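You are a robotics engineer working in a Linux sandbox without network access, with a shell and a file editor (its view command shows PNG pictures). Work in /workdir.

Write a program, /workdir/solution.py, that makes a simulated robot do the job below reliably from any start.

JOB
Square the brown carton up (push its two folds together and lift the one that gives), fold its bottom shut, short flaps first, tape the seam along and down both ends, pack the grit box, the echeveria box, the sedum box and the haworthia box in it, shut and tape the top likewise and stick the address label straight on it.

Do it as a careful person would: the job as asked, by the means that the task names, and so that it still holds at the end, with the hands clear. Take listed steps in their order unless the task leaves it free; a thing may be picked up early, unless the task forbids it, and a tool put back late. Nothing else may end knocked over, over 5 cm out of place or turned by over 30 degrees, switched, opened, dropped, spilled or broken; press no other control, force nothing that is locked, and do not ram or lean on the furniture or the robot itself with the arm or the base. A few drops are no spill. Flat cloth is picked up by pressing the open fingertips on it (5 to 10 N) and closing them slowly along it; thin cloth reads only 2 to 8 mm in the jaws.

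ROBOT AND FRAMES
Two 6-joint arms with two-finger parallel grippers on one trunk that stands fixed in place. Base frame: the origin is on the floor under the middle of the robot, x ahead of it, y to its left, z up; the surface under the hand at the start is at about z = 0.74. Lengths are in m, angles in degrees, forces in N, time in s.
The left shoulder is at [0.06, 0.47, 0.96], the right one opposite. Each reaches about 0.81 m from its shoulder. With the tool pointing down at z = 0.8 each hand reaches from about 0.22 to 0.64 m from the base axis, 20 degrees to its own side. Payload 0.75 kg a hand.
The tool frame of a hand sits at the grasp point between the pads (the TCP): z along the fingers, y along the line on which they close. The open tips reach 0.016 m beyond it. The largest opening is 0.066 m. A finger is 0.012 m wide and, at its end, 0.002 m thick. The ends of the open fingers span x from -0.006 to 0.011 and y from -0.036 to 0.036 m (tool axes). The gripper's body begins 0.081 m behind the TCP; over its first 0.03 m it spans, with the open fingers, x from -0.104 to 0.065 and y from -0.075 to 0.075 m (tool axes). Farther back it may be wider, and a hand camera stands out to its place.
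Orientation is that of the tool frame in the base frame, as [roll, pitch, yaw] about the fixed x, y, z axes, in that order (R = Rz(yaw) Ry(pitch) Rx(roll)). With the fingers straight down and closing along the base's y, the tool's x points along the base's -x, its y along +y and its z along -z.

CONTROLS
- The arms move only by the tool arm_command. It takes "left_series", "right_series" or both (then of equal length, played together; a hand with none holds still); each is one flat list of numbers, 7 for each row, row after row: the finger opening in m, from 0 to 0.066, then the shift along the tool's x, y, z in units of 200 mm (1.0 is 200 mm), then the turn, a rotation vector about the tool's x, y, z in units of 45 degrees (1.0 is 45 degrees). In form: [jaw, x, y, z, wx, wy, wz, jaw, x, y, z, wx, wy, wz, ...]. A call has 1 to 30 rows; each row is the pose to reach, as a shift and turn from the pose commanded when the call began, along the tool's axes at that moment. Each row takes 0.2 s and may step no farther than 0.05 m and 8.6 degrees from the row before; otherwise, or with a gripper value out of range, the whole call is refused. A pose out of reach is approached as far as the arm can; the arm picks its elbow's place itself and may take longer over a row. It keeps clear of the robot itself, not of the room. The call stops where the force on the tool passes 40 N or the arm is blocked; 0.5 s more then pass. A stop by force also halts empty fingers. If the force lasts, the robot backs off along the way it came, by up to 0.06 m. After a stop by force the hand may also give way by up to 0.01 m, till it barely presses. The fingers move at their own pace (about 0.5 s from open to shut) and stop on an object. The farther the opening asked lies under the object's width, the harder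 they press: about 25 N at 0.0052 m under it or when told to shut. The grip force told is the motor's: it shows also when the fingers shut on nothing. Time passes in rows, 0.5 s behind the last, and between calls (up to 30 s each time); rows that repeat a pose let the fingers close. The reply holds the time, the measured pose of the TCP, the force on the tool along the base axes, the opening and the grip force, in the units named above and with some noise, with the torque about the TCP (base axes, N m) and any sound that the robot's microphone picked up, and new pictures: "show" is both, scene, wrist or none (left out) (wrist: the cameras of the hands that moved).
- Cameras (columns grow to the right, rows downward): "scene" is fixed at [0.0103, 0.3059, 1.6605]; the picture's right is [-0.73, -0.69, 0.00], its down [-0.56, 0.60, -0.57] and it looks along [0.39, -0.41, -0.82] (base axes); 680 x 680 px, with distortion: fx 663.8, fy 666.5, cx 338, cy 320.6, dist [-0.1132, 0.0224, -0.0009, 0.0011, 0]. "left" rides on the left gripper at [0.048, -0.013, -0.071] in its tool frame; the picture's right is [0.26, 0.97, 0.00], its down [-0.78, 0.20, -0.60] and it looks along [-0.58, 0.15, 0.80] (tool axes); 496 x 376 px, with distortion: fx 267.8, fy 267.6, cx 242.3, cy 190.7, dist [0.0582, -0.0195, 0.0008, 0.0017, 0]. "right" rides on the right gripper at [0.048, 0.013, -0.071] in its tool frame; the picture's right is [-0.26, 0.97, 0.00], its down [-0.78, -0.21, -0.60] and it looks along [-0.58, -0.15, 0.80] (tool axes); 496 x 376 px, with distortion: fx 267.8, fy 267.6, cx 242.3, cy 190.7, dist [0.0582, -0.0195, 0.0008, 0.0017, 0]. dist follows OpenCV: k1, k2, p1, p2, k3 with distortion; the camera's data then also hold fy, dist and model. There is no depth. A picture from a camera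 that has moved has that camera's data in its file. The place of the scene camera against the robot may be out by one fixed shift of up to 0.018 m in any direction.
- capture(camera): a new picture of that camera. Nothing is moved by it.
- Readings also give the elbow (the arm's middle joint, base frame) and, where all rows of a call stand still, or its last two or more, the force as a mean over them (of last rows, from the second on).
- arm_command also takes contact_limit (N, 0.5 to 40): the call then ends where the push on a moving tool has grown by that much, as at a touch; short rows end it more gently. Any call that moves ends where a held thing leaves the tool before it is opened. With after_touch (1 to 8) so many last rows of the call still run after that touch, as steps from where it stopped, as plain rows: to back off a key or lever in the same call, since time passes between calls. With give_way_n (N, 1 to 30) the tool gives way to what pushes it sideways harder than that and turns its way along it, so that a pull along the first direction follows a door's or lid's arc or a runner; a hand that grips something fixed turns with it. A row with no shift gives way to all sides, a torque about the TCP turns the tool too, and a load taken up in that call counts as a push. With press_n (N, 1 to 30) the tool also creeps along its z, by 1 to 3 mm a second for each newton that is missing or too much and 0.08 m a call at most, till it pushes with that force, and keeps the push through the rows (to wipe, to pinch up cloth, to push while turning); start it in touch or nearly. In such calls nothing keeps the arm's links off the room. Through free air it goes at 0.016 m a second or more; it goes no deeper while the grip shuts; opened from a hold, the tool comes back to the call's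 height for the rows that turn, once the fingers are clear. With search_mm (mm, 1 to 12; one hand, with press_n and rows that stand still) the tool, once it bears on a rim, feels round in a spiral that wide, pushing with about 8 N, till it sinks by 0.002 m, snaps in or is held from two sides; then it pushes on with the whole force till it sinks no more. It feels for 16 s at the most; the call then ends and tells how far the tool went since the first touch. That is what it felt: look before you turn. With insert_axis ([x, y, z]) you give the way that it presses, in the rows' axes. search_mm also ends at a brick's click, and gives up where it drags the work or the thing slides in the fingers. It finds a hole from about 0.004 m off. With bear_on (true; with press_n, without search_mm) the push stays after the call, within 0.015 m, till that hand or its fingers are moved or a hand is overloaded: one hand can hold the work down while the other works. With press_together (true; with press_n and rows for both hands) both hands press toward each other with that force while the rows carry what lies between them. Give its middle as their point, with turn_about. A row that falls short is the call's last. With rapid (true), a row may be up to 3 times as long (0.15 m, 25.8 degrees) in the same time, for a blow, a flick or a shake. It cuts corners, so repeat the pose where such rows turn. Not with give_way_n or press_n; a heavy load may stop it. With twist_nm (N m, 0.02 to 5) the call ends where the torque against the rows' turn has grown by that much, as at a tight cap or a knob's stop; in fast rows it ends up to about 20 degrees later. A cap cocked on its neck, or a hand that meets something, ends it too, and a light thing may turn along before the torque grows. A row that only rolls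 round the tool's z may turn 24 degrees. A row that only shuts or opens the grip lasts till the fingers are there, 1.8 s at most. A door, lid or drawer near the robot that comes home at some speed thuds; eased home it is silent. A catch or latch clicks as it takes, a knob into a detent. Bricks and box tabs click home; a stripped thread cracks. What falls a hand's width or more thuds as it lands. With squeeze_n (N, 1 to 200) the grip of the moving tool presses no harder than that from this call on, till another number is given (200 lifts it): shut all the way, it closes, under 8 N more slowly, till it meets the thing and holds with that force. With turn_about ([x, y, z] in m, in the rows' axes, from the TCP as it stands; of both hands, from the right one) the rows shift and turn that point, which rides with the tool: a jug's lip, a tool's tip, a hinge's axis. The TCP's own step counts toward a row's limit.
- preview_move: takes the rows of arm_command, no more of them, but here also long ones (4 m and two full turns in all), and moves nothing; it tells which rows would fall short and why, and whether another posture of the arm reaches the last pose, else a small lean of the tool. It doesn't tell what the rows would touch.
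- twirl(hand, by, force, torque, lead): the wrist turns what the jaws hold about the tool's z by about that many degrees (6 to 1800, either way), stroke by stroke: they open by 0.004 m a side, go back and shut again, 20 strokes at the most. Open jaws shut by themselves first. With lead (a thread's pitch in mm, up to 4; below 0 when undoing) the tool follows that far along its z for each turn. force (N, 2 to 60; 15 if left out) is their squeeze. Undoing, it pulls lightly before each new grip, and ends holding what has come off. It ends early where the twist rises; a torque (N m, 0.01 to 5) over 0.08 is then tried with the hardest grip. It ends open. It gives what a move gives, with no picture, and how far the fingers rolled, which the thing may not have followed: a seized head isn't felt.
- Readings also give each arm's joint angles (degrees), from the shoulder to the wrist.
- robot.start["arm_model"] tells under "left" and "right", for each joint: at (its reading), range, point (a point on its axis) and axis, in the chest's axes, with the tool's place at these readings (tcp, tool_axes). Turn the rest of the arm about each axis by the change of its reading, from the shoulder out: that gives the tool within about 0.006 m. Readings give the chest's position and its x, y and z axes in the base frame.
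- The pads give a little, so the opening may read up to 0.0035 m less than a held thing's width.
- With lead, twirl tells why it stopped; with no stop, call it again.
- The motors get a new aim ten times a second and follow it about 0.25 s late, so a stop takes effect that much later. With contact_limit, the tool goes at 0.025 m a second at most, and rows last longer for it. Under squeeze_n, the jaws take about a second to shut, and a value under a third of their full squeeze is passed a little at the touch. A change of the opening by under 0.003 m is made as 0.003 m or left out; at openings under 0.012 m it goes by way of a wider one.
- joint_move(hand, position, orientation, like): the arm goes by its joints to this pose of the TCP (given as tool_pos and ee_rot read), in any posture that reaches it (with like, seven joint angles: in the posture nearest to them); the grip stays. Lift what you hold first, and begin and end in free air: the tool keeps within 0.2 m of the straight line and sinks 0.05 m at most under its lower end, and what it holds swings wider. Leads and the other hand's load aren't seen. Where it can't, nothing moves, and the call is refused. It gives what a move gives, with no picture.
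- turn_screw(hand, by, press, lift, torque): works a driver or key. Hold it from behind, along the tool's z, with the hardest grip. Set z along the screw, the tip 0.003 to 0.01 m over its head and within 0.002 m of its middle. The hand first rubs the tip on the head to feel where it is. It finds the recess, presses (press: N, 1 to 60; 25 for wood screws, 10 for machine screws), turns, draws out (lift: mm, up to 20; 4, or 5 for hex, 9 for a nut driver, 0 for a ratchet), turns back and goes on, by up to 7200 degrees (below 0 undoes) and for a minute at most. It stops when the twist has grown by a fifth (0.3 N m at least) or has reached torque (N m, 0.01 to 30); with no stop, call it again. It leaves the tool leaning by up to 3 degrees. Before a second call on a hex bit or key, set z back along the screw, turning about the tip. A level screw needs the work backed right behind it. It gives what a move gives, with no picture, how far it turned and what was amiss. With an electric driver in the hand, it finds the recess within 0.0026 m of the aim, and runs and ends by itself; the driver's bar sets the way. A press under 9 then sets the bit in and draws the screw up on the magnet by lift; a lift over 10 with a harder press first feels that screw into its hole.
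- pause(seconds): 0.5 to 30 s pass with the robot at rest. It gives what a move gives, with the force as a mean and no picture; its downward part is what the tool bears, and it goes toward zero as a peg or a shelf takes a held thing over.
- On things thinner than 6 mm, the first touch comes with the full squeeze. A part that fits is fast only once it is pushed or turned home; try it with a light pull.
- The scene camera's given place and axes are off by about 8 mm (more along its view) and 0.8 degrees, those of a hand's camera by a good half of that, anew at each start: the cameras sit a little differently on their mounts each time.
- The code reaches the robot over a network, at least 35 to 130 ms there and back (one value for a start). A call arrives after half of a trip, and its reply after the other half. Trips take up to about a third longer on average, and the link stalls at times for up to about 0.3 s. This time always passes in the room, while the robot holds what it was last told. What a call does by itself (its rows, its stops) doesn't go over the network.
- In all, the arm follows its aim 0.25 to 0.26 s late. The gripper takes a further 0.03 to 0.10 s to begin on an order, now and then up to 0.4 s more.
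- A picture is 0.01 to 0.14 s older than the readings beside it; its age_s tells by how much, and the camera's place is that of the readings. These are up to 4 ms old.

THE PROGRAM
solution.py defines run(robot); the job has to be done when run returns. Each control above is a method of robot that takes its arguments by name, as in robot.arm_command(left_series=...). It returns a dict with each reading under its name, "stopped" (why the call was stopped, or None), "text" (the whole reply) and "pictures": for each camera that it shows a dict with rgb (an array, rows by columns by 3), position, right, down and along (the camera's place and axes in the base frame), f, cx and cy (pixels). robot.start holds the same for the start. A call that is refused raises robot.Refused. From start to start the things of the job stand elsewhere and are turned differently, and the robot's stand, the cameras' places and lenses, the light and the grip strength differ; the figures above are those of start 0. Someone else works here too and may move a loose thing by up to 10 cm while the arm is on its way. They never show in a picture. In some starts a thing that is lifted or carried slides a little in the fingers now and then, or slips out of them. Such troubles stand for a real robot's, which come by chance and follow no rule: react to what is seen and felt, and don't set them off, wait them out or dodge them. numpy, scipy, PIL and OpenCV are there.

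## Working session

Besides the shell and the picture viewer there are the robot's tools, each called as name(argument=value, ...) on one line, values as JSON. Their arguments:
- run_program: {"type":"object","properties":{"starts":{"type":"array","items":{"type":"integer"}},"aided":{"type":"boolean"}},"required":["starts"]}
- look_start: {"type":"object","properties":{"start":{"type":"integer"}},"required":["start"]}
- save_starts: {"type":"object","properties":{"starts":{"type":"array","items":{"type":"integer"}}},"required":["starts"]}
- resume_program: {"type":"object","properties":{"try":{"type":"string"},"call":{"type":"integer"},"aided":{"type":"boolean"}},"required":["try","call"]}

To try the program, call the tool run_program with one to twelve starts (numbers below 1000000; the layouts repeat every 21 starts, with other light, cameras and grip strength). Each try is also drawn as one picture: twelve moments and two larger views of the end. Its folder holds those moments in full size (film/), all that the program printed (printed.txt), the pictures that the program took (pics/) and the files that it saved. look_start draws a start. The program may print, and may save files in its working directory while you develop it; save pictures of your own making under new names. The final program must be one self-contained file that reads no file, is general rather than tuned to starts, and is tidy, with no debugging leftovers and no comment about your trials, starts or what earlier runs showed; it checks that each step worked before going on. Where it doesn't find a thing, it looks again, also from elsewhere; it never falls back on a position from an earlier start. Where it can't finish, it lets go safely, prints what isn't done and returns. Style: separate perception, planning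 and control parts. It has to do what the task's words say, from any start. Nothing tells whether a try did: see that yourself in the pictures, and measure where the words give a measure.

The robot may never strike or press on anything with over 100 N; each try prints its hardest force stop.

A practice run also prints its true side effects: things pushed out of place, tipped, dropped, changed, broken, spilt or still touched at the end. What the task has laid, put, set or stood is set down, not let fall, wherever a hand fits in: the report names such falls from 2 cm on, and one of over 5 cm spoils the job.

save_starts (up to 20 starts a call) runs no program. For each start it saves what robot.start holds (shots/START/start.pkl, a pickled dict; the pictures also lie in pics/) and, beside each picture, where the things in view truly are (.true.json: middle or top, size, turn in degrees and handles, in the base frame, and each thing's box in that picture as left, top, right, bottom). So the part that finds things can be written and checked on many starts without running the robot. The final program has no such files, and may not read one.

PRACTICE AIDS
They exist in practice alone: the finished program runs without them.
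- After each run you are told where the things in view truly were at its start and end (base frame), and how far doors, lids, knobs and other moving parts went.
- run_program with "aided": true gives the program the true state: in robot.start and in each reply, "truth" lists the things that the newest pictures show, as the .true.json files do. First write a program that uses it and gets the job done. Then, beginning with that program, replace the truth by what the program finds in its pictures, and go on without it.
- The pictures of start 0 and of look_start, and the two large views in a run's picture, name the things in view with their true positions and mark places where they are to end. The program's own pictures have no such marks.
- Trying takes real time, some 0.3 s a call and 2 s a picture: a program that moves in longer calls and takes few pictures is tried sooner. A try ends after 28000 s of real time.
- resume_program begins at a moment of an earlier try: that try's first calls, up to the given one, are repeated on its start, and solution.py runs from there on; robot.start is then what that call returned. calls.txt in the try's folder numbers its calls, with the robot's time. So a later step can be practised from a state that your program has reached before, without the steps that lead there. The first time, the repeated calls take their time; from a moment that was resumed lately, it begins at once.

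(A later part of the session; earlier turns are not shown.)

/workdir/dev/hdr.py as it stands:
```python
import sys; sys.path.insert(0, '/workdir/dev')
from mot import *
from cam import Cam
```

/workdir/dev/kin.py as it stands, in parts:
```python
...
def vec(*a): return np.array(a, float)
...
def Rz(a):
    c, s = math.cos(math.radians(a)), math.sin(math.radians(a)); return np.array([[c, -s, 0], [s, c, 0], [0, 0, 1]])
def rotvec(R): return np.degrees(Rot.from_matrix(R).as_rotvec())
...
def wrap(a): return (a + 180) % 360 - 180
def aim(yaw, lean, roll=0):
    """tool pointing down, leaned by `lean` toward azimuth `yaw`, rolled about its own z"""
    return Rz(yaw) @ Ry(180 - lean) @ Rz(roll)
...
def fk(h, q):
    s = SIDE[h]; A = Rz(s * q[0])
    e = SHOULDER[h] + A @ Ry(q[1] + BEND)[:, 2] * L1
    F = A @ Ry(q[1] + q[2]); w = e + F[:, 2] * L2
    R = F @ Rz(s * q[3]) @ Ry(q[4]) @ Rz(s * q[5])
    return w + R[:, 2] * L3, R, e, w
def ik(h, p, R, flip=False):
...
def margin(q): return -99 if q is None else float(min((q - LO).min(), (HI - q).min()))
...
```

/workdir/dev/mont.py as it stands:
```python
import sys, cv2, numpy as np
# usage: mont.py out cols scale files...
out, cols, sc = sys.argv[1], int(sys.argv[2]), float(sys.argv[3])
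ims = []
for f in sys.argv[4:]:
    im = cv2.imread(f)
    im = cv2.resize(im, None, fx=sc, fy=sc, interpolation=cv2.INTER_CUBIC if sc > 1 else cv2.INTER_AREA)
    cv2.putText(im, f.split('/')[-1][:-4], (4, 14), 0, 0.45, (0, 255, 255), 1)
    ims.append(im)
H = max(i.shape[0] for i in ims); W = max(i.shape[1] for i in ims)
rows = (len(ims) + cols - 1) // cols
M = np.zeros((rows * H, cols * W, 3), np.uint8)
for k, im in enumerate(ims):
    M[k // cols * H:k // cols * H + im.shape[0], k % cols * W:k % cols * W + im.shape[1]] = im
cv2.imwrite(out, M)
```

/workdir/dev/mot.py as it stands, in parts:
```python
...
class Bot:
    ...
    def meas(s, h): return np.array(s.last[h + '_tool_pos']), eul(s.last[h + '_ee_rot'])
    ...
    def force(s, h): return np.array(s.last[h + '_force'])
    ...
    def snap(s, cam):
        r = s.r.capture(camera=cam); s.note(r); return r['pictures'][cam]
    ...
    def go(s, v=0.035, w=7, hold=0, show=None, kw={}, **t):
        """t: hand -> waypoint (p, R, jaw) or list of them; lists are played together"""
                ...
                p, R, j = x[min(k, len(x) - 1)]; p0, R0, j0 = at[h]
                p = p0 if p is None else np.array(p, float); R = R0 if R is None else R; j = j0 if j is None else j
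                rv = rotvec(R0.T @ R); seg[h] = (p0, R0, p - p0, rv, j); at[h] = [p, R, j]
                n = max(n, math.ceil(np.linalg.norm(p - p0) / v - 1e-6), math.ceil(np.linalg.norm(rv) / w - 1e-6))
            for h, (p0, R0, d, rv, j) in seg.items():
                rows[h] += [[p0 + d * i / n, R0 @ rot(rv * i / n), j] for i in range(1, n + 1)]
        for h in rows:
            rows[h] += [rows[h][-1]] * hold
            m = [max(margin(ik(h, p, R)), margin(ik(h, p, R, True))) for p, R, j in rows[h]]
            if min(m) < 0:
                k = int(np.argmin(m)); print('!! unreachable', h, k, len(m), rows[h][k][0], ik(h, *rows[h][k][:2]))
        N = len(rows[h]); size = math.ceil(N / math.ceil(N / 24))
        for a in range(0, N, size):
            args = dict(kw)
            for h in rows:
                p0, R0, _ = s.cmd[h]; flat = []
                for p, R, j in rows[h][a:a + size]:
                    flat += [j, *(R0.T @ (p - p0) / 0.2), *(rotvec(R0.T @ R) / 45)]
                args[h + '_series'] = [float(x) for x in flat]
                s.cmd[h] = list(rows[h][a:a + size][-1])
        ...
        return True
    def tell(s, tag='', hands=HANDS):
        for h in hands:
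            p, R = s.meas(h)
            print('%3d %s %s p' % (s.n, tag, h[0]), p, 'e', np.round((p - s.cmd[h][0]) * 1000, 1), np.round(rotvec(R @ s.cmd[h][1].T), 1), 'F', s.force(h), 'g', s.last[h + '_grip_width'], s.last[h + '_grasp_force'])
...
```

run_program(starts=[13], aided=true)

```text
start 13: the program ran to its end; ended at 61 s after 25 calls; force stops 2, the hardest at 43 N; side effects: none; picture: runs/012_start13/film.png
truly, at the start (base frame, m): brown carton middle [0.43, -0.155, 0.742], turned -90.0 degrees; grit box middle [0.615, -0.047, 0.756], turned 151.0 degrees; brown carton inside top [0.388, -0.155, 0.818], turned -90.0 degrees; echeveria box middle [0.28, 0.183, 0.76], turned 100.0 degrees; sedum box middle [0.469, 0.041, 0.76], turned 115.0 degrees; haworthia box middle [0.427, 0.211, 0.76], turned -160.0 degrees; address label middle [0.578, 0.07, 0.815], turned -90.0 degrees; brown carton left bottom flap middle [0.348, -0.12, 0.748], turned to 0.0 degrees (shut 90.0, open 0.0); brown carton front bottom flap middle [0.344, -0.155, 0.742], turned to 0.0 degrees (shut 90.0, open 0.0); brown carton left wall middle [0.43, -0.12, 0.748], turned to 2.0 degrees (shut 90.0, open 0.0); brown carton left top flap middle [0.512, -0.12, 0.748], turned to 0.0 degrees (shut 90.0, open 0.0); brown carton back bottom flap middle [0.344, -0.305, 0.751], turned to 0.0 degrees (shut 90.0, open 0.0); brown carton front top flap middle [0.516, -0.155, 0.742], turned to 0.0 degrees (shut 90.0, open 0.0); brown carton back wall middle [0.43, -0.305, 0.751], turned to 178.0 degrees (shut 90.0, open 0.0); brown carton right bottom flap middle [0.347, -0.34, 0.744], turned to -0.0 degrees (shut 90.0, open 0.0); brown carton right wall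 middle [0.43, -0.34, 0.744], turned to 2.0 degrees (shut 90.0, open 0.0)
truly, at the end (base frame, m): brown carton middle [0.43, -0.155, 0.742], turned -90.0 degrees; grit box middle [0.615, -0.047, 0.756], turned 151.0 degrees; brown carton inside top [0.388, -0.155, 0.818], turned -90.0 degrees; echeveria box middle [0.28, 0.183, 0.76], turned 100.0 degrees; sedum box middle [0.469, 0.041, 0.76], turned 115.0 degrees; haworthia box middle [0.427, 0.211, 0.76], turned -160.0 degrees; address label middle [0.578, 0.07, 0.815], turned -90.0 degrees; red tape gun middle [0.504, -0.58, 0.769], turned 43.0 degrees; brown carton right wall middle [0.43, -0.34, 0.744], turned to 2.0 degrees (shut 90.0, open 0.0); brown carton right top flap middle [0.512, -0.34, 0.744], turned to -0.0 degrees (shut 90.0, open 0.0); brown carton right bottom flap middle [0.347, -0.34, 0.744], turned to -0.0 degrees (shut 90.0, open 0.0); brown carton back wall middle [0.43, -0.305, 0.751], turned to 178.0 degrees (shut 90.0, open 0.0); brown carton back top flap middle [0.516, -0.305, 0.751], turned to 0.0 degrees (shut 90.0, open 0.0); brown carton back bottom flap middle [0.344, -0.305, 0.751], turned to 0.0 degrees (shut 90.0, open 0.0); brown carton left bottom flap middle [0.348, -0.12, 0.748], turned to 0.0 degrees (shut 90.0, open 0.0); brown carton left wall middle [0.43, -0.12, 0.748], turned to 2.0 degrees (shut 90.0, open 0.0)
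truly, parts that move: brown carton left bottom flap turns from 90 (shut) to 0 (open) degrees: 0 at the start, 0 to 0 on the way, 0 at the end; brown carton front bottom flap turns from 90 (shut) to 0 (open) degrees: 0 at the start, 0 to 0 on the way, 0 at the end; brown carton left wall turns from 90 (shut) to 0 (open) degrees: 2 at the start, 2 to 2 on the way, 2 at the end; brown carton left top flap turns from 90 (shut) to 0 (open) degrees: 0 at the start, 0 to 0 on the way, 0 at the end; brown carton back bottom flap turns from 90 (shut) to 0 (open) degrees: 0 at the start, 0 to 0 on the way, 0 at the end; brown carton front top flap turns from 90 (shut) to 0 (open) degrees: 0 at the start, 0 to 0 on the way, 0 at the end; brown carton back wall turns from 90 (shut) to 0 (open) degrees: 178 at the start, 178 to 178 on the way, 178 at the end; brown carton right bottom flap turns from 90 (shut) to 0 (open) degrees: -0 at the start, -0 to -0 on the way, -0 at the end
6. -10.] tilt 0 z 0.769 e [ 4.  7. -2.] [ 1.6 -1.   2.9] [0.02, 0.14, -0.02] 0.023 25.0
4 up gun in tool [-44.  22.   1.] handle [ 47.   3. -17.] tilt 12 z 0.788 e [ -2.   8. -12.] [ 4.8 -0.4 -6.8] [-0.1, 0.06, -0.05] 0.022 25.4
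5 up gun in tool [-44.  20.   4.] handle [ 46.   2. -21.] tilt 17 z 0.839 e [ -7.   8. -17.] [ 1.   0.  -8.4] [-0.14, 0.23, -0.08] 0.022 25.0
6 wait gun in tool [-44.  21.   5.] handle [ 46.   2. -21.] tilt 17 z 0.841 e [ -6.   7. -15.] [ 1.3  0.  -7.8] [-0.12, 0.21, -0.05] 0.022 24.7
7 down gun in tool [-43.  23.  -8.] handle [ 50.   2. -10.] tilt 4 z 0.771 e [2. 5. 1.] [-0.1 -1.7  5.8] [0.17, 0.28, -0.02] 0.022 24.5
40 [ -29.0869   25.904   137.4557  120.094    29.2261 -157.3283]
   call 10 {'stopped': 'stopped in row 11 (right hand): the force on the tool passed its limit at 43 N (the readings are from after the stop); the commanded pose is now the measured one'}
11 shut gun in tool [-49.   3.  37.] handle [ 21. -22. -22.] tilt 0 z 0.769 e [0. 1. 3.] [1.  0.4 2.2] [0.06, -0.05, 0.02] 0.0 17.7
12 up gun in tool [-33.   3.  64.] handle [ 38. -24.   6.] tilt 0 z 0.769 e [-4.  1. -5.] [ 3.1 -1.5 -4.4] [0.03, -0.08, 0.05] 0.0 18.3
13 up gun in tool [  1.  -0. 111.] handle [ 72. -27.  53.] tilt 0 z 0.769 e [-7.  3. -7.] [ 0.7  0.1 -1.8] [0.02, 0.03, 0.02] 0.0 17.5
14 wait gun in tool [  3.   1. 112.] handle [ 74. -26.  54.] tilt 0 z 0.769 e [-6.  2. -5.] [ 1.2 -0.6 -0.4] [0.06, 0.03, 0.03] 0.0 18.2
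15 down gun in tool [-56.   4.  37.] handle [ 14. -24. -20.] tilt 0 z 0.769 e [-6.  1. -1.] [-2.   0.7  3.2] [0.0, 0.13, -0.04] 0.0 18.3
62 [ -42.0359   39.5234  125.8899  103.8155   57.4857 -163.92  ]
   call 19 {'stopped': 'stopped in row 1 (right hand): the force on the tool passed its limit at 40 N (the readings are from after the stop); the commanded pose is now the measured one'}
19 shut gun in tool [ 9. 30. 50.] handle [ 47.   8. -34.] tilt 0 z 0.769 e [0. 0. 0.] [ 1.5 -2.  -0.1] [0.09, 0.04, 0.02] 0.0212 0.1
20 up gun in tool [ 6. 16. 61.] handle [ 50.  -5. -21.] tilt 0 z 0.769 e [-2. -0. -6.] [ 2.3 -1.2 -4.1] [-0.03, -0.1, 0.05] 0.0 17.4
21 up gun in tool [61. 16. 90.] handle [105.  -5.   8.] tilt 0 z 0.769 e [-2.  0. -4.] [ 1.6 -2.3 -3.7] [0.0, -0.06, 0.05] 0.0 17.6
22 wait gun in tool [61. 15. 90.] handle [105.  -6.   8.] tilt 0 z 0.769 e [-2.  1. -4.] [ 1.7 -1.7 -3.5] [0.0, -0.1, 0.03] 0.0 18.2
23 down gun in tool [-2. 15. 56.] handle [ 39.  -5. -28.] tilt 0 z 0.769 e [ 6. -1. 23.] [-9.6  5.1 30.6] [-0.54, 0.43, -0.13] 0.0 17.6
```

```bash
cd /workdir; cat >> dev/kin.py <<'EOF'
def ik_near(h, p, R, q0):
    best = None
    for flip in (False, True):
        q = ik(h, p, R, flip)
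        if q is None: return None
        q = q0 + wrap(q - q0)
        if best is None or np.abs(q - q0)[3:].sum() < np.abs(best - q0)[3:].sum(): best = q
    return best
def joint_path(h, q0, q1, jaw=None, step=0.04, turn=7.5):
    n = 2
    while True:
        P = [fk(h, q0 + (q1 - q0) * i / n)[:2] for i in range(n + 1)]
        if np.abs(q1 - q0).max() / n < 12 and all(np.linalg.norm(a[0] - c[0]) < step and np.linalg.norm(rotvec(a[1].T @ c[1])) < turn for a, c in zip(P, P[1:])): return [(p, R, jaw) for p, R in P[1:]]
        n += 1
EOF
python3 - <<'EOF'
import re
s=open('/workdir/dev/mot.py').read()
old=s[s.index("            m = [max(margin"):s.index("        N = len(rows[h])")]
new='''            q = s.q(h); worst = (1e9,); jump = 0
            for k, (p, R, j) in enumerate(rows[h]):
                q2 = ik_near(h, p, R, q)
                if margin(q2) < worst[0]: worst = (margin(q2), k, p, q2)
                if q2 is not None: jump = max(jump, np.abs(q2 - q).max() * (k > 0)); q = q2
            if worst[0] < 0 or jump > 30: print('!! path', h, worst, 'jump', round(jump))
'''
s=s.replace(old,new)
s=s.replace("    def tell(","""    def swing(s, h, p, R, jaw=None, flip=False):
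        q1 = ik(h, p, R, flip); assert margin(q1) > 0, (h, p, q1)
        return joint_path(h, ik_near(h, *s.cmd[h][:2], s.q(h)), q1, jaw, 0.034, 6.9)
    def tell(""")
open('/workdir/dev/mot.py','w').write(s)
EOF
cat dev/hdr.py > solution.py; cat >> solution.py <<'EOF'
def run(robot):
    b = Bot(robot)
    c = b.truth['brown carton']; C0 = vec(*c['centre'][:2], 0.74); A0 = Rz(c['yaw'])
    b.go(right=(vec(0.33, -0.5, 0.98), aim(0, 0), 0.066), show='both')
    def st(tag):
        g = b.truth['red tape gun']; p, R = b.meas('right')
        print(b.n, tag, 'gun in tool', np.round((g['centre'] - p) @ R * 1000), 'handle', np.round((g['handles'][0] - p) @ R * 1000), 'e', np.round((p - b.cmd['right'][0]) * 1000), b.force('right'), b.last['right_moment'], b.last['right_grip_width'], b.last['right_grasp_force'])
    g = b.truth['red tape gun']; C = vec(*g['centre']); A = Rz(g['yaw'])
    R = aim(g['yaw'], 15); P = C + A @ vec(-0.046, -0.017, -0.006)
    b.go(right=[(P + vec(0, 0, 0.08), R, 0.05), (P, R, 0.05)], hold=2)
    b.go(right=(P, R, 0.0), hold=5); st('shut')
    b.go(right=(P + vec(0, 0, 0.25), R, 0.0), v=0.015, hold=3, show='both'); st('up')
    G2T = A.T @ R; grip = vec(-0.046 - 0.1415, -0.017 + 0.0505, -0.006)
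    b.mem.update(G2T=G2T, grip=grip)
    G = np.column_stack([vec(0, 0, -1), vec(0, -1, 0), vec(-1, 0, 0)])
    G = Rz(40) @ G
    roller = vec(0.50, -0.3, 0.85)
    print(ik('right', roller + G @ grip, G @ G2T), ik('right', roller + G @ grip, G @ G2T, True), b.q('right'))
    b.go(right=b.swing('right', roller + G @ grip, G @ G2T), hold=3, show='both'); st('work'); print(b.q('right'))
EOF
```

```text
(no output)
```

run_program(starts=[13], aided=true)

```text
start 13: the program ran to its end; ended at 19 s after 6 calls; force stops 0; side effects: post gun is still touched; post gun does not stay where it was left; picture: runs/013_start13/film.png
truly, at the start (base frame, m): brown carton middle [0.43, -0.155, 0.742], turned -90.0 degrees; grit box middle [0.615, -0.047, 0.756], turned 151.0 degrees; brown carton inside top [0.388, -0.155, 0.818], turned -90.0 degrees; echeveria box middle [0.28, 0.183, 0.76], turned 100.0 degrees; sedum box middle [0.469, 0.041, 0.76], turned 115.0 degrees; haworthia box middle [0.427, 0.211, 0.76], turned -160.0 degrees; address label middle [0.578, 0.07, 0.815], turned -90.0 degrees; brown carton left bottom flap middle [0.348, -0.12, 0.748], turned to 0.0 degrees (shut 90.0, open 0.0); brown carton front bottom flap middle [0.344, -0.155, 0.742], turned to 0.0 degrees (shut 90.0, open 0.0); brown carton left wall middle [0.43, -0.12, 0.748], turned to 2.0 degrees (shut 90.0, open 0.0); brown carton left top flap middle [0.512, -0.12, 0.748], turned to 0.0 degrees (shut 90.0, open 0.0); brown carton back bottom flap middle [0.344, -0.305, 0.751], turned to 0.0 degrees (shut 90.0, open 0.0); brown carton front top flap middle [0.516, -0.155, 0.742], turned to 0.0 degrees (shut 90.0, open 0.0); brown carton back wall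 middle [0.43, -0.305, 0.751], turned to 178.0 degrees (shut 90.0, open 0.0); brown carton right bottom flap middle [0.347, -0.34, 0.744], turned to -0.0 degrees (shut 90.0, open 0.0); brown carton right wall middle [0.43, -0.34, 0.744], turned to 2.0 degrees (shut 90.0, open 0.0)
truly, at the end (base frame, m): brown carton middle [0.43, -0.155, 0.742], turned -90.0 degrees; grit box middle [0.615, -0.047, 0.756], turned 151.0 degrees; brown carton inside top [0.388, -0.155, 0.818], turned -90.0 degrees; echeveria box middle [0.28, 0.183, 0.76], turned 100.0 degrees; sedum box middle [0.469, 0.041, 0.76], turned 115.0 degrees; haworthia box middle [0.427, 0.211, 0.76], turned -160.0 degrees; address label middle [0.578, 0.07, 0.815], turned -90.0 degrees; red tape gun middle [0.536, -0.315, 0.988], turned 41.0 degrees; brown carton back top flap middle [0.516, -0.305, 0.751], turned to 0.0 degrees (shut 90.0, open 0.0); brown carton right top flap middle [0.512, -0.34, 0.744], turned to -0.0 degrees (shut 90.0, open 0.0); brown carton back wall middle [0.43, -0.305, 0.751], turned to 178.0 degrees (shut 90.0, open 0.0); brown carton right wall middle [0.43, -0.34, 0.744], turned to 2.0 degrees (shut 90.0, open 0.0); brown carton front top flap middle [0.516, -0.155, 0.742], turned to 0.0 degrees (shut 90.0, open 0.0); brown carton back bottom flap middle [0.344, -0.305, 0.751], turned to 0.0 degrees (shut 90.0, open 0.0); brown carton right bottom flap middle [0.347, -0.34, 0.744], turned to -0.0 degrees (shut 90.0, open 0.0); brown carton left top flap middle [0.512, -0.12, 0.748], turned to 0.0 degrees (shut 90.0, open 0.0)
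truly, parts that move: brown carton left bottom flap turns from 90 (shut) to 0 (open) degrees: 0 at the start, 0 to 0 on the way, 0 at the end; brown carton front bottom flap turns from 90 (shut) to 0 (open) degrees: 0 at the start, 0 to 0 on the way, 0 at the end; brown carton left wall turns from 90 (shut) to 0 (open) degrees: 2 at the start, 2 to 2 on the way, 2 at the end; brown carton left top flap turns from 90 (shut) to 0 (open) degrees: 0 at the start, 0 to 0 on the way, 0 at the end; brown carton back bottom flap turns from 90 (shut) to 0 (open) degrees: 0 at the start, 0 to 0 on the way, 0 at the end; brown carton front top flap turns from 90 (shut) to 0 (open) degrees: 0 at the start, 0 to 0 on the way, 0 at the end; brown carton back wall turns from 90 (shut) to 0 (open) degrees: 178 at the start, 178 to 178 on the way, 178 at the end; brown carton right bottom flap turns from 90 (shut) to 0 (open) degrees: -0 at the start, -0 to -0 on the way, -0 at the end
3 shut gun in tool [-40.  27.   5.] handle [ 49.   7. -21.] e [ 5.  5. -1.] [ 0.  -0.2  3.2] [-0.22, -0.24, -0.12] 0.022 25.0
4 up gun in tool [-37.  20.  20.] handle [ 38.   2. -35.] e [ -4.   5. -18.] [ 0.9  0.2 -6.6] [-0.13, 0.18, 0.05] 0.022 25.4
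[  4.3172   2.0623 122.0815 111.8704  37.3813  52.6704] [   4.3172    2.0623  122.0815  -68.1296  -37.3813 -127.3296] [-20.9  -1.5 105.3   9.5  66.7 -34.3]
6 work gun in tool [-41.   0.  26.] handle [ 37. -18. -25.] e [-1. -2. -3.] [-1.  -0.7 -2.9] [-0.04, -0.02, 0.1] 0.022 25.1
[  4.    2.1 122.3 111.5  37.5  53.1]
```

```bash
cd /workdir; P=runs/013_start13/pics; ls $P | grep png | tr '\n' ' '; python3 dev/mont.py tmp/a.png 2 1 $(ls $P/*_scene.png | tail -2) $(ls $P/*_right.png | tail -2)
```

```text
000_left.png 000_right.png 000_scene.png 001_right.png 001_scene.png 004_right.png 004_scene.png 006_right.png 006_scene.png 
```

View /workdir/tmp/a.png

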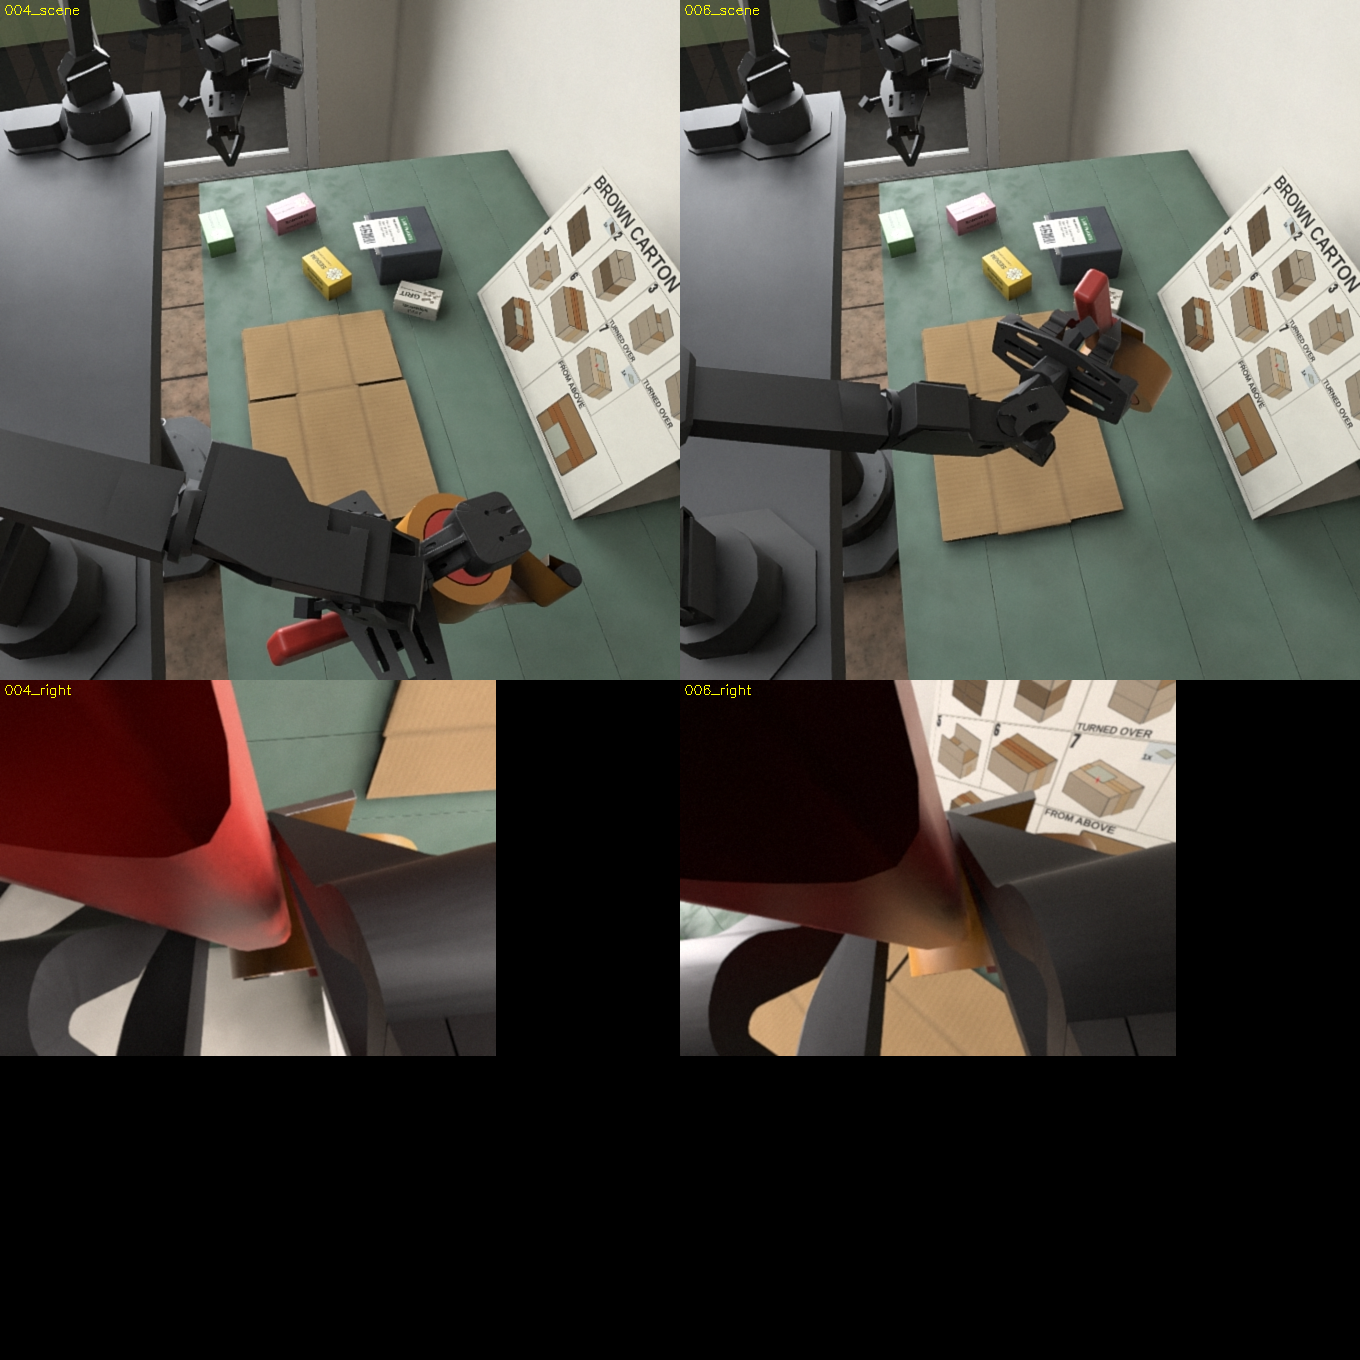

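```bash
cd /workdir; cat dev/hdr.py > solution.py; cat >> solution.py <<'EOF'
def run(robot):
    b = Bot(robot, ('013_start13', 6))
    def st(tag):
        g = b.truth['red tape gun']; p, R = b.meas('right'); c = b.truth['brown carton']
        print(b.n, tag, 'gun', g['centre'], np.round((g['centre'] - p) @ R * 1000), np.round((g['handles'][0] - p) @ R * 1000), 'e', np.round((p - b.cmd['right'][0]) * 1000), b.force('right'), b.last['right_moment'], b.last['right_grip_width'], 'carton', c['centre'], c['yaw'], [k for k in b.truth if 'tape' in k])
    G2T = aim(0, 34); grip = b.mem['grip']
    G = np.column_stack([vec(0, 0, -1), vec(0, -1, 0), vec(-1, 0, 0)]) @ Rz(15)
    def pose(roller, G): return (roller + G @ grip, G @ G2T, 0.0)
    RL = aim(-50, 45)
    b.go(right=pose(vec(0.43, -0.36, 0.80), G), left=(vec(0.40, -0.06, 0.85), RL, 0.0), hold=2); st('above')
    b.go(left=(vec(0.40, -0.075, 0.75), RL, 0.0), v=0.01, hold=2)
    b.go(right=pose(vec(0.43, -0.36, 0.74), G), v=0.005, kw=dict(contact_limit=6), show='scene'); st('touch')
    p0, R0, _ = b.cmd['right']
    b.go(right=(p0 + vec(0, 0, -0.008), R0, 0), hold=3); st('press')
    for y in (0.02, 0.04, 0.08, 0.12, 0.16):
        b.go(right=(p0 + vec(0, y, -0.008), R0, 0), v=0.008, hold=3); st(y)
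    b.snap('scene'); b.snap('left')
    b.go(right=(p0 + vec(0, 0.18, 0.03), R0, 0), v=0.008, hold=3, show='both'); st('lift'); b.snap('left')
EOF
```

```text
(no output)
```

resume_program(try="013_start13", call=6, aided=true)

```text
start 13: the program ran to its end; ended at 34 s after 13 calls; force stops 0; side effects: plant carton left is still touched; post gun is still touched; picture: runs/014_start13/film.png
truly, at the start (base frame, m): brown carton middle [0.43, -0.155, 0.742], turned -90.0 degrees; grit box middle [0.615, -0.047, 0.756], turned 151.0 degrees; brown carton inside top [0.388, -0.155, 0.818], turned -90.0 degrees; echeveria box middle [0.28, 0.183, 0.76], turned 100.0 degrees; sedum box middle [0.469, 0.041, 0.76], turned 115.0 degrees; haworthia box middle [0.427, 0.211, 0.76], turned -160.0 degrees; address label middle [0.578, 0.07, 0.815], turned -90.0 degrees; brown carton left bottom flap middle [0.348, -0.12, 0.748], turned to 0.0 degrees (shut 90.0, open 0.0); brown carton front bottom flap middle [0.344, -0.155, 0.742], turned to 0.0 degrees (shut 90.0, open 0.0); brown carton left wall middle [0.43, -0.12, 0.748], turned to 2.0 degrees (shut 90.0, open 0.0); brown carton left top flap middle [0.512, -0.12, 0.748], turned to 0.0 degrees (shut 90.0, open 0.0); brown carton back bottom flap middle [0.344, -0.305, 0.751], turned to 0.0 degrees (shut 90.0, open 0.0); brown carton front top flap middle [0.516, -0.155, 0.742], turned to 0.0 degrees (shut 90.0, open 0.0); brown carton back wall middle [0.43, -0.305, 0.751], turned to 178.0 degrees (shut 90.0, open 0.0); brown carton right bottom flap middle [0.347, -0.34, 0.744], turned to -0.0 degrees (shut 90.0, open 0.0); brown carton right wall middle [0.43, -0.34, 0.744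], turned to 2.0 degrees (shut 90.0, open 0.0)
truly, at the end (base frame, m): brown carton middle [0.437, -0.175, 0.742], turned -91.0 degrees; grit box middle [0.615, -0.047, 0.756], turned 151.0 degrees; brown carton inside top [0.394, -0.174, 0.818], turned -91.0 degrees; echeveria box middle [0.28, 0.183, 0.76], turned 100.0 degrees; sedum box middle [0.469, 0.041, 0.76], turned 115.0 degrees; haworthia box middle [0.427, 0.211, 0.76], turned -160.0 degrees; address label middle [0.578, 0.07, 0.815], turned -90.0 degrees; brown carton left bottom flap middle [0.355, -0.139, 0.748], turned to 0.0 degrees (shut 90.0, open 0.0); brown carton left wall middle [0.437, -0.14, 0.748], turned to 2.0 degrees (shut 90.0, open 0.0); red tape gun middle [0.49, -0.313, 0.959], turned -9.0 degrees; brown carton front bottom flap middle [0.35, -0.174, 0.742], turned to 0.0 degrees (shut 90.0, open 0.0); brown carton left top flap middle [0.519, -0.141, 0.748], turned to 0.0 degrees (shut 90.0, open 0.0); brown carton front top flap middle [0.523, -0.176, 0.742], turned to 0.0 degrees (shut 90.0, open 0.0); brown carton back wall middle [0.434, -0.325, 0.751], turned to 178.0 degrees (shut 90.0, open 0.0); brown carton back bottom flap middle [0.348, -0.323, 0.751], turned to 0.0 degrees (shut 90.0, open 0.0); brown carton back top flap middle [0.521, -0.326, 0.751], turned to 0.0 degrees (shut 90.0, open 0.0)
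truly, parts that move: brown carton left bottom flap turns from 90 (shut) to 0 (open) degrees: 0 at the start, 0 to 0 on the way, 0 at the end; brown carton front bottom flap turns from 90 (shut) to 0 (open) degrees: 0 at the start, 0 to 0 on the way, 0 at the end; brown carton left wall turns from 90 (shut) to 0 (open) degrees: 2 at the start, 2 to 2 on the way, 2 at the end; brown carton left top flap turns from 90 (shut) to 0 (open) degrees: 0 at the start, 0 to 0 on the way, 0 at the end; brown carton back bottom flap turns from 90 (shut) to 0 (open) degrees: 0 at the start, 0 to 0 on the way, 0 at the end; brown carton front top flap turns from 90 (shut) to 0 (open) degrees: 0 at the start, 0 to 0 on the way, 0 at the end; brown carton back wall turns from 90 (shut) to 0 (open) degrees: 178 at the start, 178 to 178 on the way, 178 at the end; brown carton right bottom flap turns from 90 (shut) to 0 (open) degrees: -0 at the start, -0 to -0 on the way, -0 at the end
.742] -91.0 ['red tape gun']
!! path right (-40.2972674417239, 4, array([ 0.4814, -0.2971,  0.9941]), array([ 25.0414,  -4.3652, 130.7233, 215.2973,  10.8329, -36.4294])) jump 9
   call 12 {'right hand out of reach, approached as far as the arm can': 'row 2 (row 2: joint 4 at its end (1 is at the shoulder); short by 0.01 m and 1.0 degrees)'}
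12 0.04 gun [0.488, -0.336, 0.957] [-31.   6.  24.] [ 44. -15. -31.] e [0. 0. 0.] [-4.  -2.2 -2.6] [0.03, 0.16, -0.01] 0.022 carton [0.436, -0.175, 0.742] -91.0 ['red tape gun']
!! path right (-63.6046496817564, 9, array([ 0.4814, -0.2571,  0.9941]), array([ 32.0328,  -1.0976, 126.8409, 238.6046,  14.5981, -56.0817])) jump 9
   call 13 {'right hand out of reach, approached as far as the arm can': 'row 2 (row 2: joint 4 at its end (1 is at the shoulder); short by 0.009 m and 1.0 degrees)'}
13 0.08 gun [0.488, -0.33, 0.958] [-31.   6.  23.] [ 44. -14. -31.] e [0. 0. 0.] [-4.6 -0.7 -4.7] [0.14, 0.0, 0.01] 0.022 carton [0.437, -0.175, 0.742] -91.0 ['red tape gun']
!! path right (-77.08818378103629, 13, array([ 0.4814, -0.2171,  0.9941]), array([ 38.1015,   2.7305, 122.0089, 252.0882,  18.7002, -66.4888])) jump 10
   call 14 {'right hand out of reach, approached as far as the arm can': 'row 2 (row 2: joint 4 at its end (1 is at the shoulder); short by 0.01 m and 1.0 degrees)'}
14 0.12 gun [0.489, -0.324, 0.958] [-31.   6.  23.] [ 43. -15. -31.] e [0. 0. 0.] [-4.1 -1.8 -4.4] [0.16, -0.03, 0.0] 0.022 carton [0.437, -0.175, 0.742] -91.0 ['red tape gun']
!! path right (-86.4041140676643, 17, array([ 0.4814, -0.1771,  0.9941]), array([ 43.308 ,   6.9901, 116.2902, 261.4041,  22.5733, -73.325 ])) jump 10
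   call 15 {'right hand out of reach, approached as far as the arm can': 'row 2 (row 2: joint 4 at its end (1 is at the shoulder); short by 0.01 m and 1.0 degrees)'}
15 0.16 gun [0.488, -0.319, 0.957] [-31.   6.  23.] [ 43. -14. -32.] e [0. 0. 0.] [-4.8 -1.9 -4.4] [0.13, 0.03, 0.01] 0.022 carton [0.437, -0.175, 0.742] -91.0 ['red tape gun']
!! path right (-105.57671806153627, 20, array([ 0.4814, -0.1571,  1.0321]), array([ 45.6193,   5.7664, 109.6178, 280.5767,  24.7563, -92.9841])) jump 11
   call 18 {'right hand out of reach, approached as far as the arm can': 'row 2 (row 2: joint 4 at its end (1 is at the shoulder); short by 0.009 m and 1.0 degrees)'}
18 lift gun [0.49, -0.313, 0.959] [-32.   6.  23.] [ 44. -14. -31.] e [0. 0. 0.] [-3.8 -2.6 -5.1] [0.17, -0.02, -0.03] 0.022 carton [0.437, -0.175, 0.742] -91.0 ['red tape gun']
```

```bash
cd /workdir
cat dev/hdr.py > solution.py; cat >> solution.py <<'EOF'
def run(robot):
    b = Bot(robot, ('013_start13', 6))
    def st(tag):
        g = b.truth['red tape gun']; p, R = b.meas('right'); c = b.truth['brown carton']
        print(b.n, tag, 'gun', g['centre'], np.round((g['centre'] - p) @ R * 1000), np.round((g['handles'][0] - p) @ R * 1000), 'e', np.round((p - b.cmd['right'][0]) * 1000), b.force('right'), b.last['right_moment'], 'carton', c['centre'], c['yaw'])
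    G2T = aim(0, 34); grip = b.mem['grip']
    G = Rz(45) @ np.column_stack([vec(0, 0, -1), vec(0, -1, 0), vec(-1, 0, 0)]) @ Rz(15)
    s = Rz(45) @ vec(0, 1, 0)
    def pose(roller, G): return (roller + G @ grip, G @ G2T, 0.0)
    RL = aim(-50, 45)
    b.go(right=pose(vec(0.50, -0.37, 0.80), G), left=(vec(0.43, -0.07, 0.85), RL, 0.0), hold=2); st('above')
    b.go(left=(vec(0.43, -0.07, 0.752), RL, 0.0), v=0.01, hold=2)
    b.go(right=pose(vec(0.50, -0.37, 0.72), G), v=0.005, kw=dict(contact_limit=8), show='scene'); st('touch')
    p0, R0, _ = b.cmd['right']; b.mem['p0'] = p0
    b.go(right=(p0 + vec(0, 0, -0.012), R0, 0), hold=3); st('press')
    for y in (0.02, 0.04, 0.08, 0.12, 0.16):
        b.go(right=(p0 + s * y + vec(0, 0, -0.012), R0, 0), v=0.008, hold=3); st(y)
    b.snap('scene'); b.snap('left')
    b.go(right=(p0 + s * 0.17 + vec(0, 0, 0.03), R0, 0), v=0.008, hold=3, show='both'); st('lift'); b.snap('left')
EOF
```

```text
(no output)
```

resume_program(try="013_start13", call=6, aided=true)

```text
start 13: the program ran to its end; ended at 40 s after 13 calls; force stops 0; side effects: post gun is still touched; picture: runs/015_start13/film.png
truly, at the start (base frame, m): brown carton middle [0.43, -0.155, 0.742], turned -90.0 degrees; grit box middle [0.615, -0.047, 0.756], turned 151.0 degrees; brown carton inside top [0.388, -0.155, 0.818], turned -90.0 degrees; echeveria box middle [0.28, 0.183, 0.76], turned 100.0 degrees; sedum box middle [0.469, 0.041, 0.76], turned 115.0 degrees; haworthia box middle [0.427, 0.211, 0.76], turned -160.0 degrees; address label middle [0.578, 0.07, 0.815], turned -90.0 degrees; brown carton left bottom flap middle [0.348, -0.12, 0.748], turned to 0.0 degrees (shut 90.0, open 0.0); brown carton front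 bottom flap middle [0.344, -0.155, 0.742], turned to 0.0 degrees (shut 90.0, open 0.0); brown carton left wall middle [0.43, -0.12, 0.748], turned to 2.0 degrees (shut 90.0, open 0.0); brown carton left top flap middle [0.512, -0.12, 0.748], turned to 0.0 degrees (shut 90.0, open 0.0); brown carton back bottom flap middle [0.344, -0.305, 0.751], turned to 0.0 degrees (shut 90.0, open 0.0); brown carton front top flap middle [0.516, -0.155, 0.742], turned to 0.0 degrees (shut 90.0, open 0.0); brown carton back wall middle [0.43, -0.305, 0.751], turned to 178.0 degrees (shut 90.0, open 0.0); brown carton right bottom flap middle [0.347, -0.34, 0.744], turned to -0.0 degrees (shut 90.0, open 0.0); brown carton right wall middle [0.43, -0.34, 0.744], turned to 2.0 degrees (shut 90.0, open 0.0)
truly, at the end (base frame, m): brown carton middle [0.432, -0.16, 0.742], turned -91.0 degrees; grit box middle [0.615, -0.047, 0.756], turned 151.0 degrees; echeveria box middle [0.28, 0.183, 0.76], turned 100.0 degrees; sedum box middle [0.469, 0.041, 0.76], turned 115.0 degrees; haworthia box middle [0.427, 0.211, 0.76], turned -160.0 degrees; address label middle [0.578, 0.07, 0.815], turned -90.0 degrees; brown carton left wall middle [0.433, -0.125, 0.748], turned to 2.0 degrees (shut 90.0, open 0.0); red tape gun middle [0.397, -0.254, 0.915], turned -45.0 degrees; brown carton left bottom flap middle [0.35, -0.124, 0.748], turned to 0.0 degrees (shut 90.0, open 0.0); brown carton left top flap middle [0.515, -0.126, 0.748], turned to 0.0 degrees (shut 90.0, open 0.0); brown carton front bottom flap middle [0.346, -0.159, 0.742], turned to 0.0 degrees (shut 90.0, open 0.0); brown carton front top flap middle [0.519, -0.161, 0.742], turned to 0.0 degrees (shut 90.0, open 0.0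); brown carton back bottom flap middle [0.345, -0.309, 0.751], turned to 0.0 degrees (shut 90.0, open 0.0); brown carton back wall middle [0.431, -0.31, 0.751], turned to 178.0 degrees (shut 90.0, open 0.0); brown carton right bottom flap middle [0.348, -0.344, 0.744], turned to -0.0 degrees (shut 90.0, open 0.0); brown carton right wall middle [0.431, -0.345, 0.744], turned to 2.0 degrees (shut 90.0, open 0.0)
truly, parts that move: brown carton left bottom flap turns from 90 (shut) to 0 (open) degrees: 0 at the start, 0 to 0 on the way, 0 at the end; brown carton front bottom flap turns from 90 (shut) to 0 (open) degrees: 0 at the start, 0 to 0 on the way, 0 at the end; brown carton left wall turns from 90 (shut) to 0 (open) degrees: 2 at the start, 2 to 2 on the way, 2 at the end; brown carton left top flap turns from 90 (shut) to 0 (open) degrees: 0 at the start, 0 to 0 on the way, 0 at the end; brown carton back bottom flap turns from 90 (shut) to 0 (open) degrees: 0 at the start, 0 to 0 on the way, 0 at the end; brown carton front top flap turns from 90 (shut) to 0 (open) degrees: 0 at the start, 0 to 0 on the way, 0 at the end; brown carton back wall turns from 90 (shut) to 0 (open) degrees: 178 at the start, 178 to 178 on the way, 178 at the end; brown carton right bottom flap turns from 90 (shut) to 0 (open) degrees: -0 at the start, -0 to -0 on the way, -0 at the end
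7 above gun [0.503, -0.362, 0.937] [-36.   4.  26.] [ 41. -14. -27.] e [ -0.   2. -11.] [ 5.8  0.3 -5.3] [0.18, 0.09, 0.01] carton [0.43, -0.155, 0.742] -90.0
   call 9 {'stopped': "stopped in row 11 (right hand): the force on the tool changed by as much as was asked; the commanded pose now lies on the row's line, as far along as the tool got"}
9 touch gun [0.504, -0.36, 0.914] [-34.   3.  25.] [ 43. -16. -27.] e [0. 0. 0.] [1.  1.1 1.1] [0.16, -0.16, 0.05] carton [0.432, -0.16, 0.742] -90.0
10 press gun [0.508, -0.36, 0.914] [-34.   4.  25.] [ 44. -15. -27.] e [ 3.  0. 11.] [0.  0.3 7.3] [-0.12, 0.04, -0.06] carton [0.432, -0.16, 0.742] -90.0
11 0.02 gun [0.497, -0.351, 0.914] [-33.   3.  24.] [ 44. -15. -27.] e [ 6. -5. 10.] [ 4.3 -1.1  6. ] [-0.04, -0.31, 0.0] carton [0.432, -0.16, 0.742] -90.0
12 0.04 gun [0.483, -0.336, 0.914] [-32.   4.  24.] [ 45. -15. -28.] e [ 6. -4. 10.] [ 3.3 -0.9  6.5] [-0.06, -0.3, -0.01] carton [0.432, -0.16, 0.742] -90.0
13 0.08 gun [0.456, -0.308, 0.914] [-31.   6.  24.] [ 46. -15. -29.] e [ 6. -4.  8.] [ 4.5 -0.3  5.5] [-0.19, -0.21, 0.05] carton [0.432, -0.16, 0.742] -90.0
14 0.12 gun [0.427, -0.279, 0.915] [-29.   7.  23.] [ 47. -13. -30.] e [ 5. -2.  6.] [3.9 0.1 5. ] [-0.13, -0.21, 0.05] carton [0.432, -0.16, 0.742] -91.0
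!! path right (-4.060708714306969, 4, array([ 0.38  , -0.2389,  0.9422]), array([ 35.7266,  -7.9188, 144.2503, 179.0607,  14.2601, -15.828 ])) jump 7
15 0.16 gun [0.402, -0.254, 0.915] [-28.   9.  22.] [ 48. -12. -31.] e [ 7. -4.  5.] [3.7 0.  3.8] [-0.19, -0.19, 0.04] carton [0.432, -0.16, 0.742] -91.0
!! path right (-33.18867115330582, 5, array([ 0.3729, -0.2318,  0.9842]), array([ 38.2536, -15.0392, 140.6992, 208.1887,   4.0455, -43.5253])) jump 12
   call 18 {'right hand out of reach, approached as far as the arm can': 'row 2 (row 2: joint 4 at its end (1 is at the shoulder); short by 0.008 m and 1.0 degrees)'}
18 lift gun [0.397, -0.254, 0.915] [-28.  10.  22.] [ 48. -11. -31.] e [0. 0. 0.] [ 2.6 -0.5 -0.9] [0.15, -0.18, 0.0] carton [0.432, -0.16, 0.742] -91.0
```

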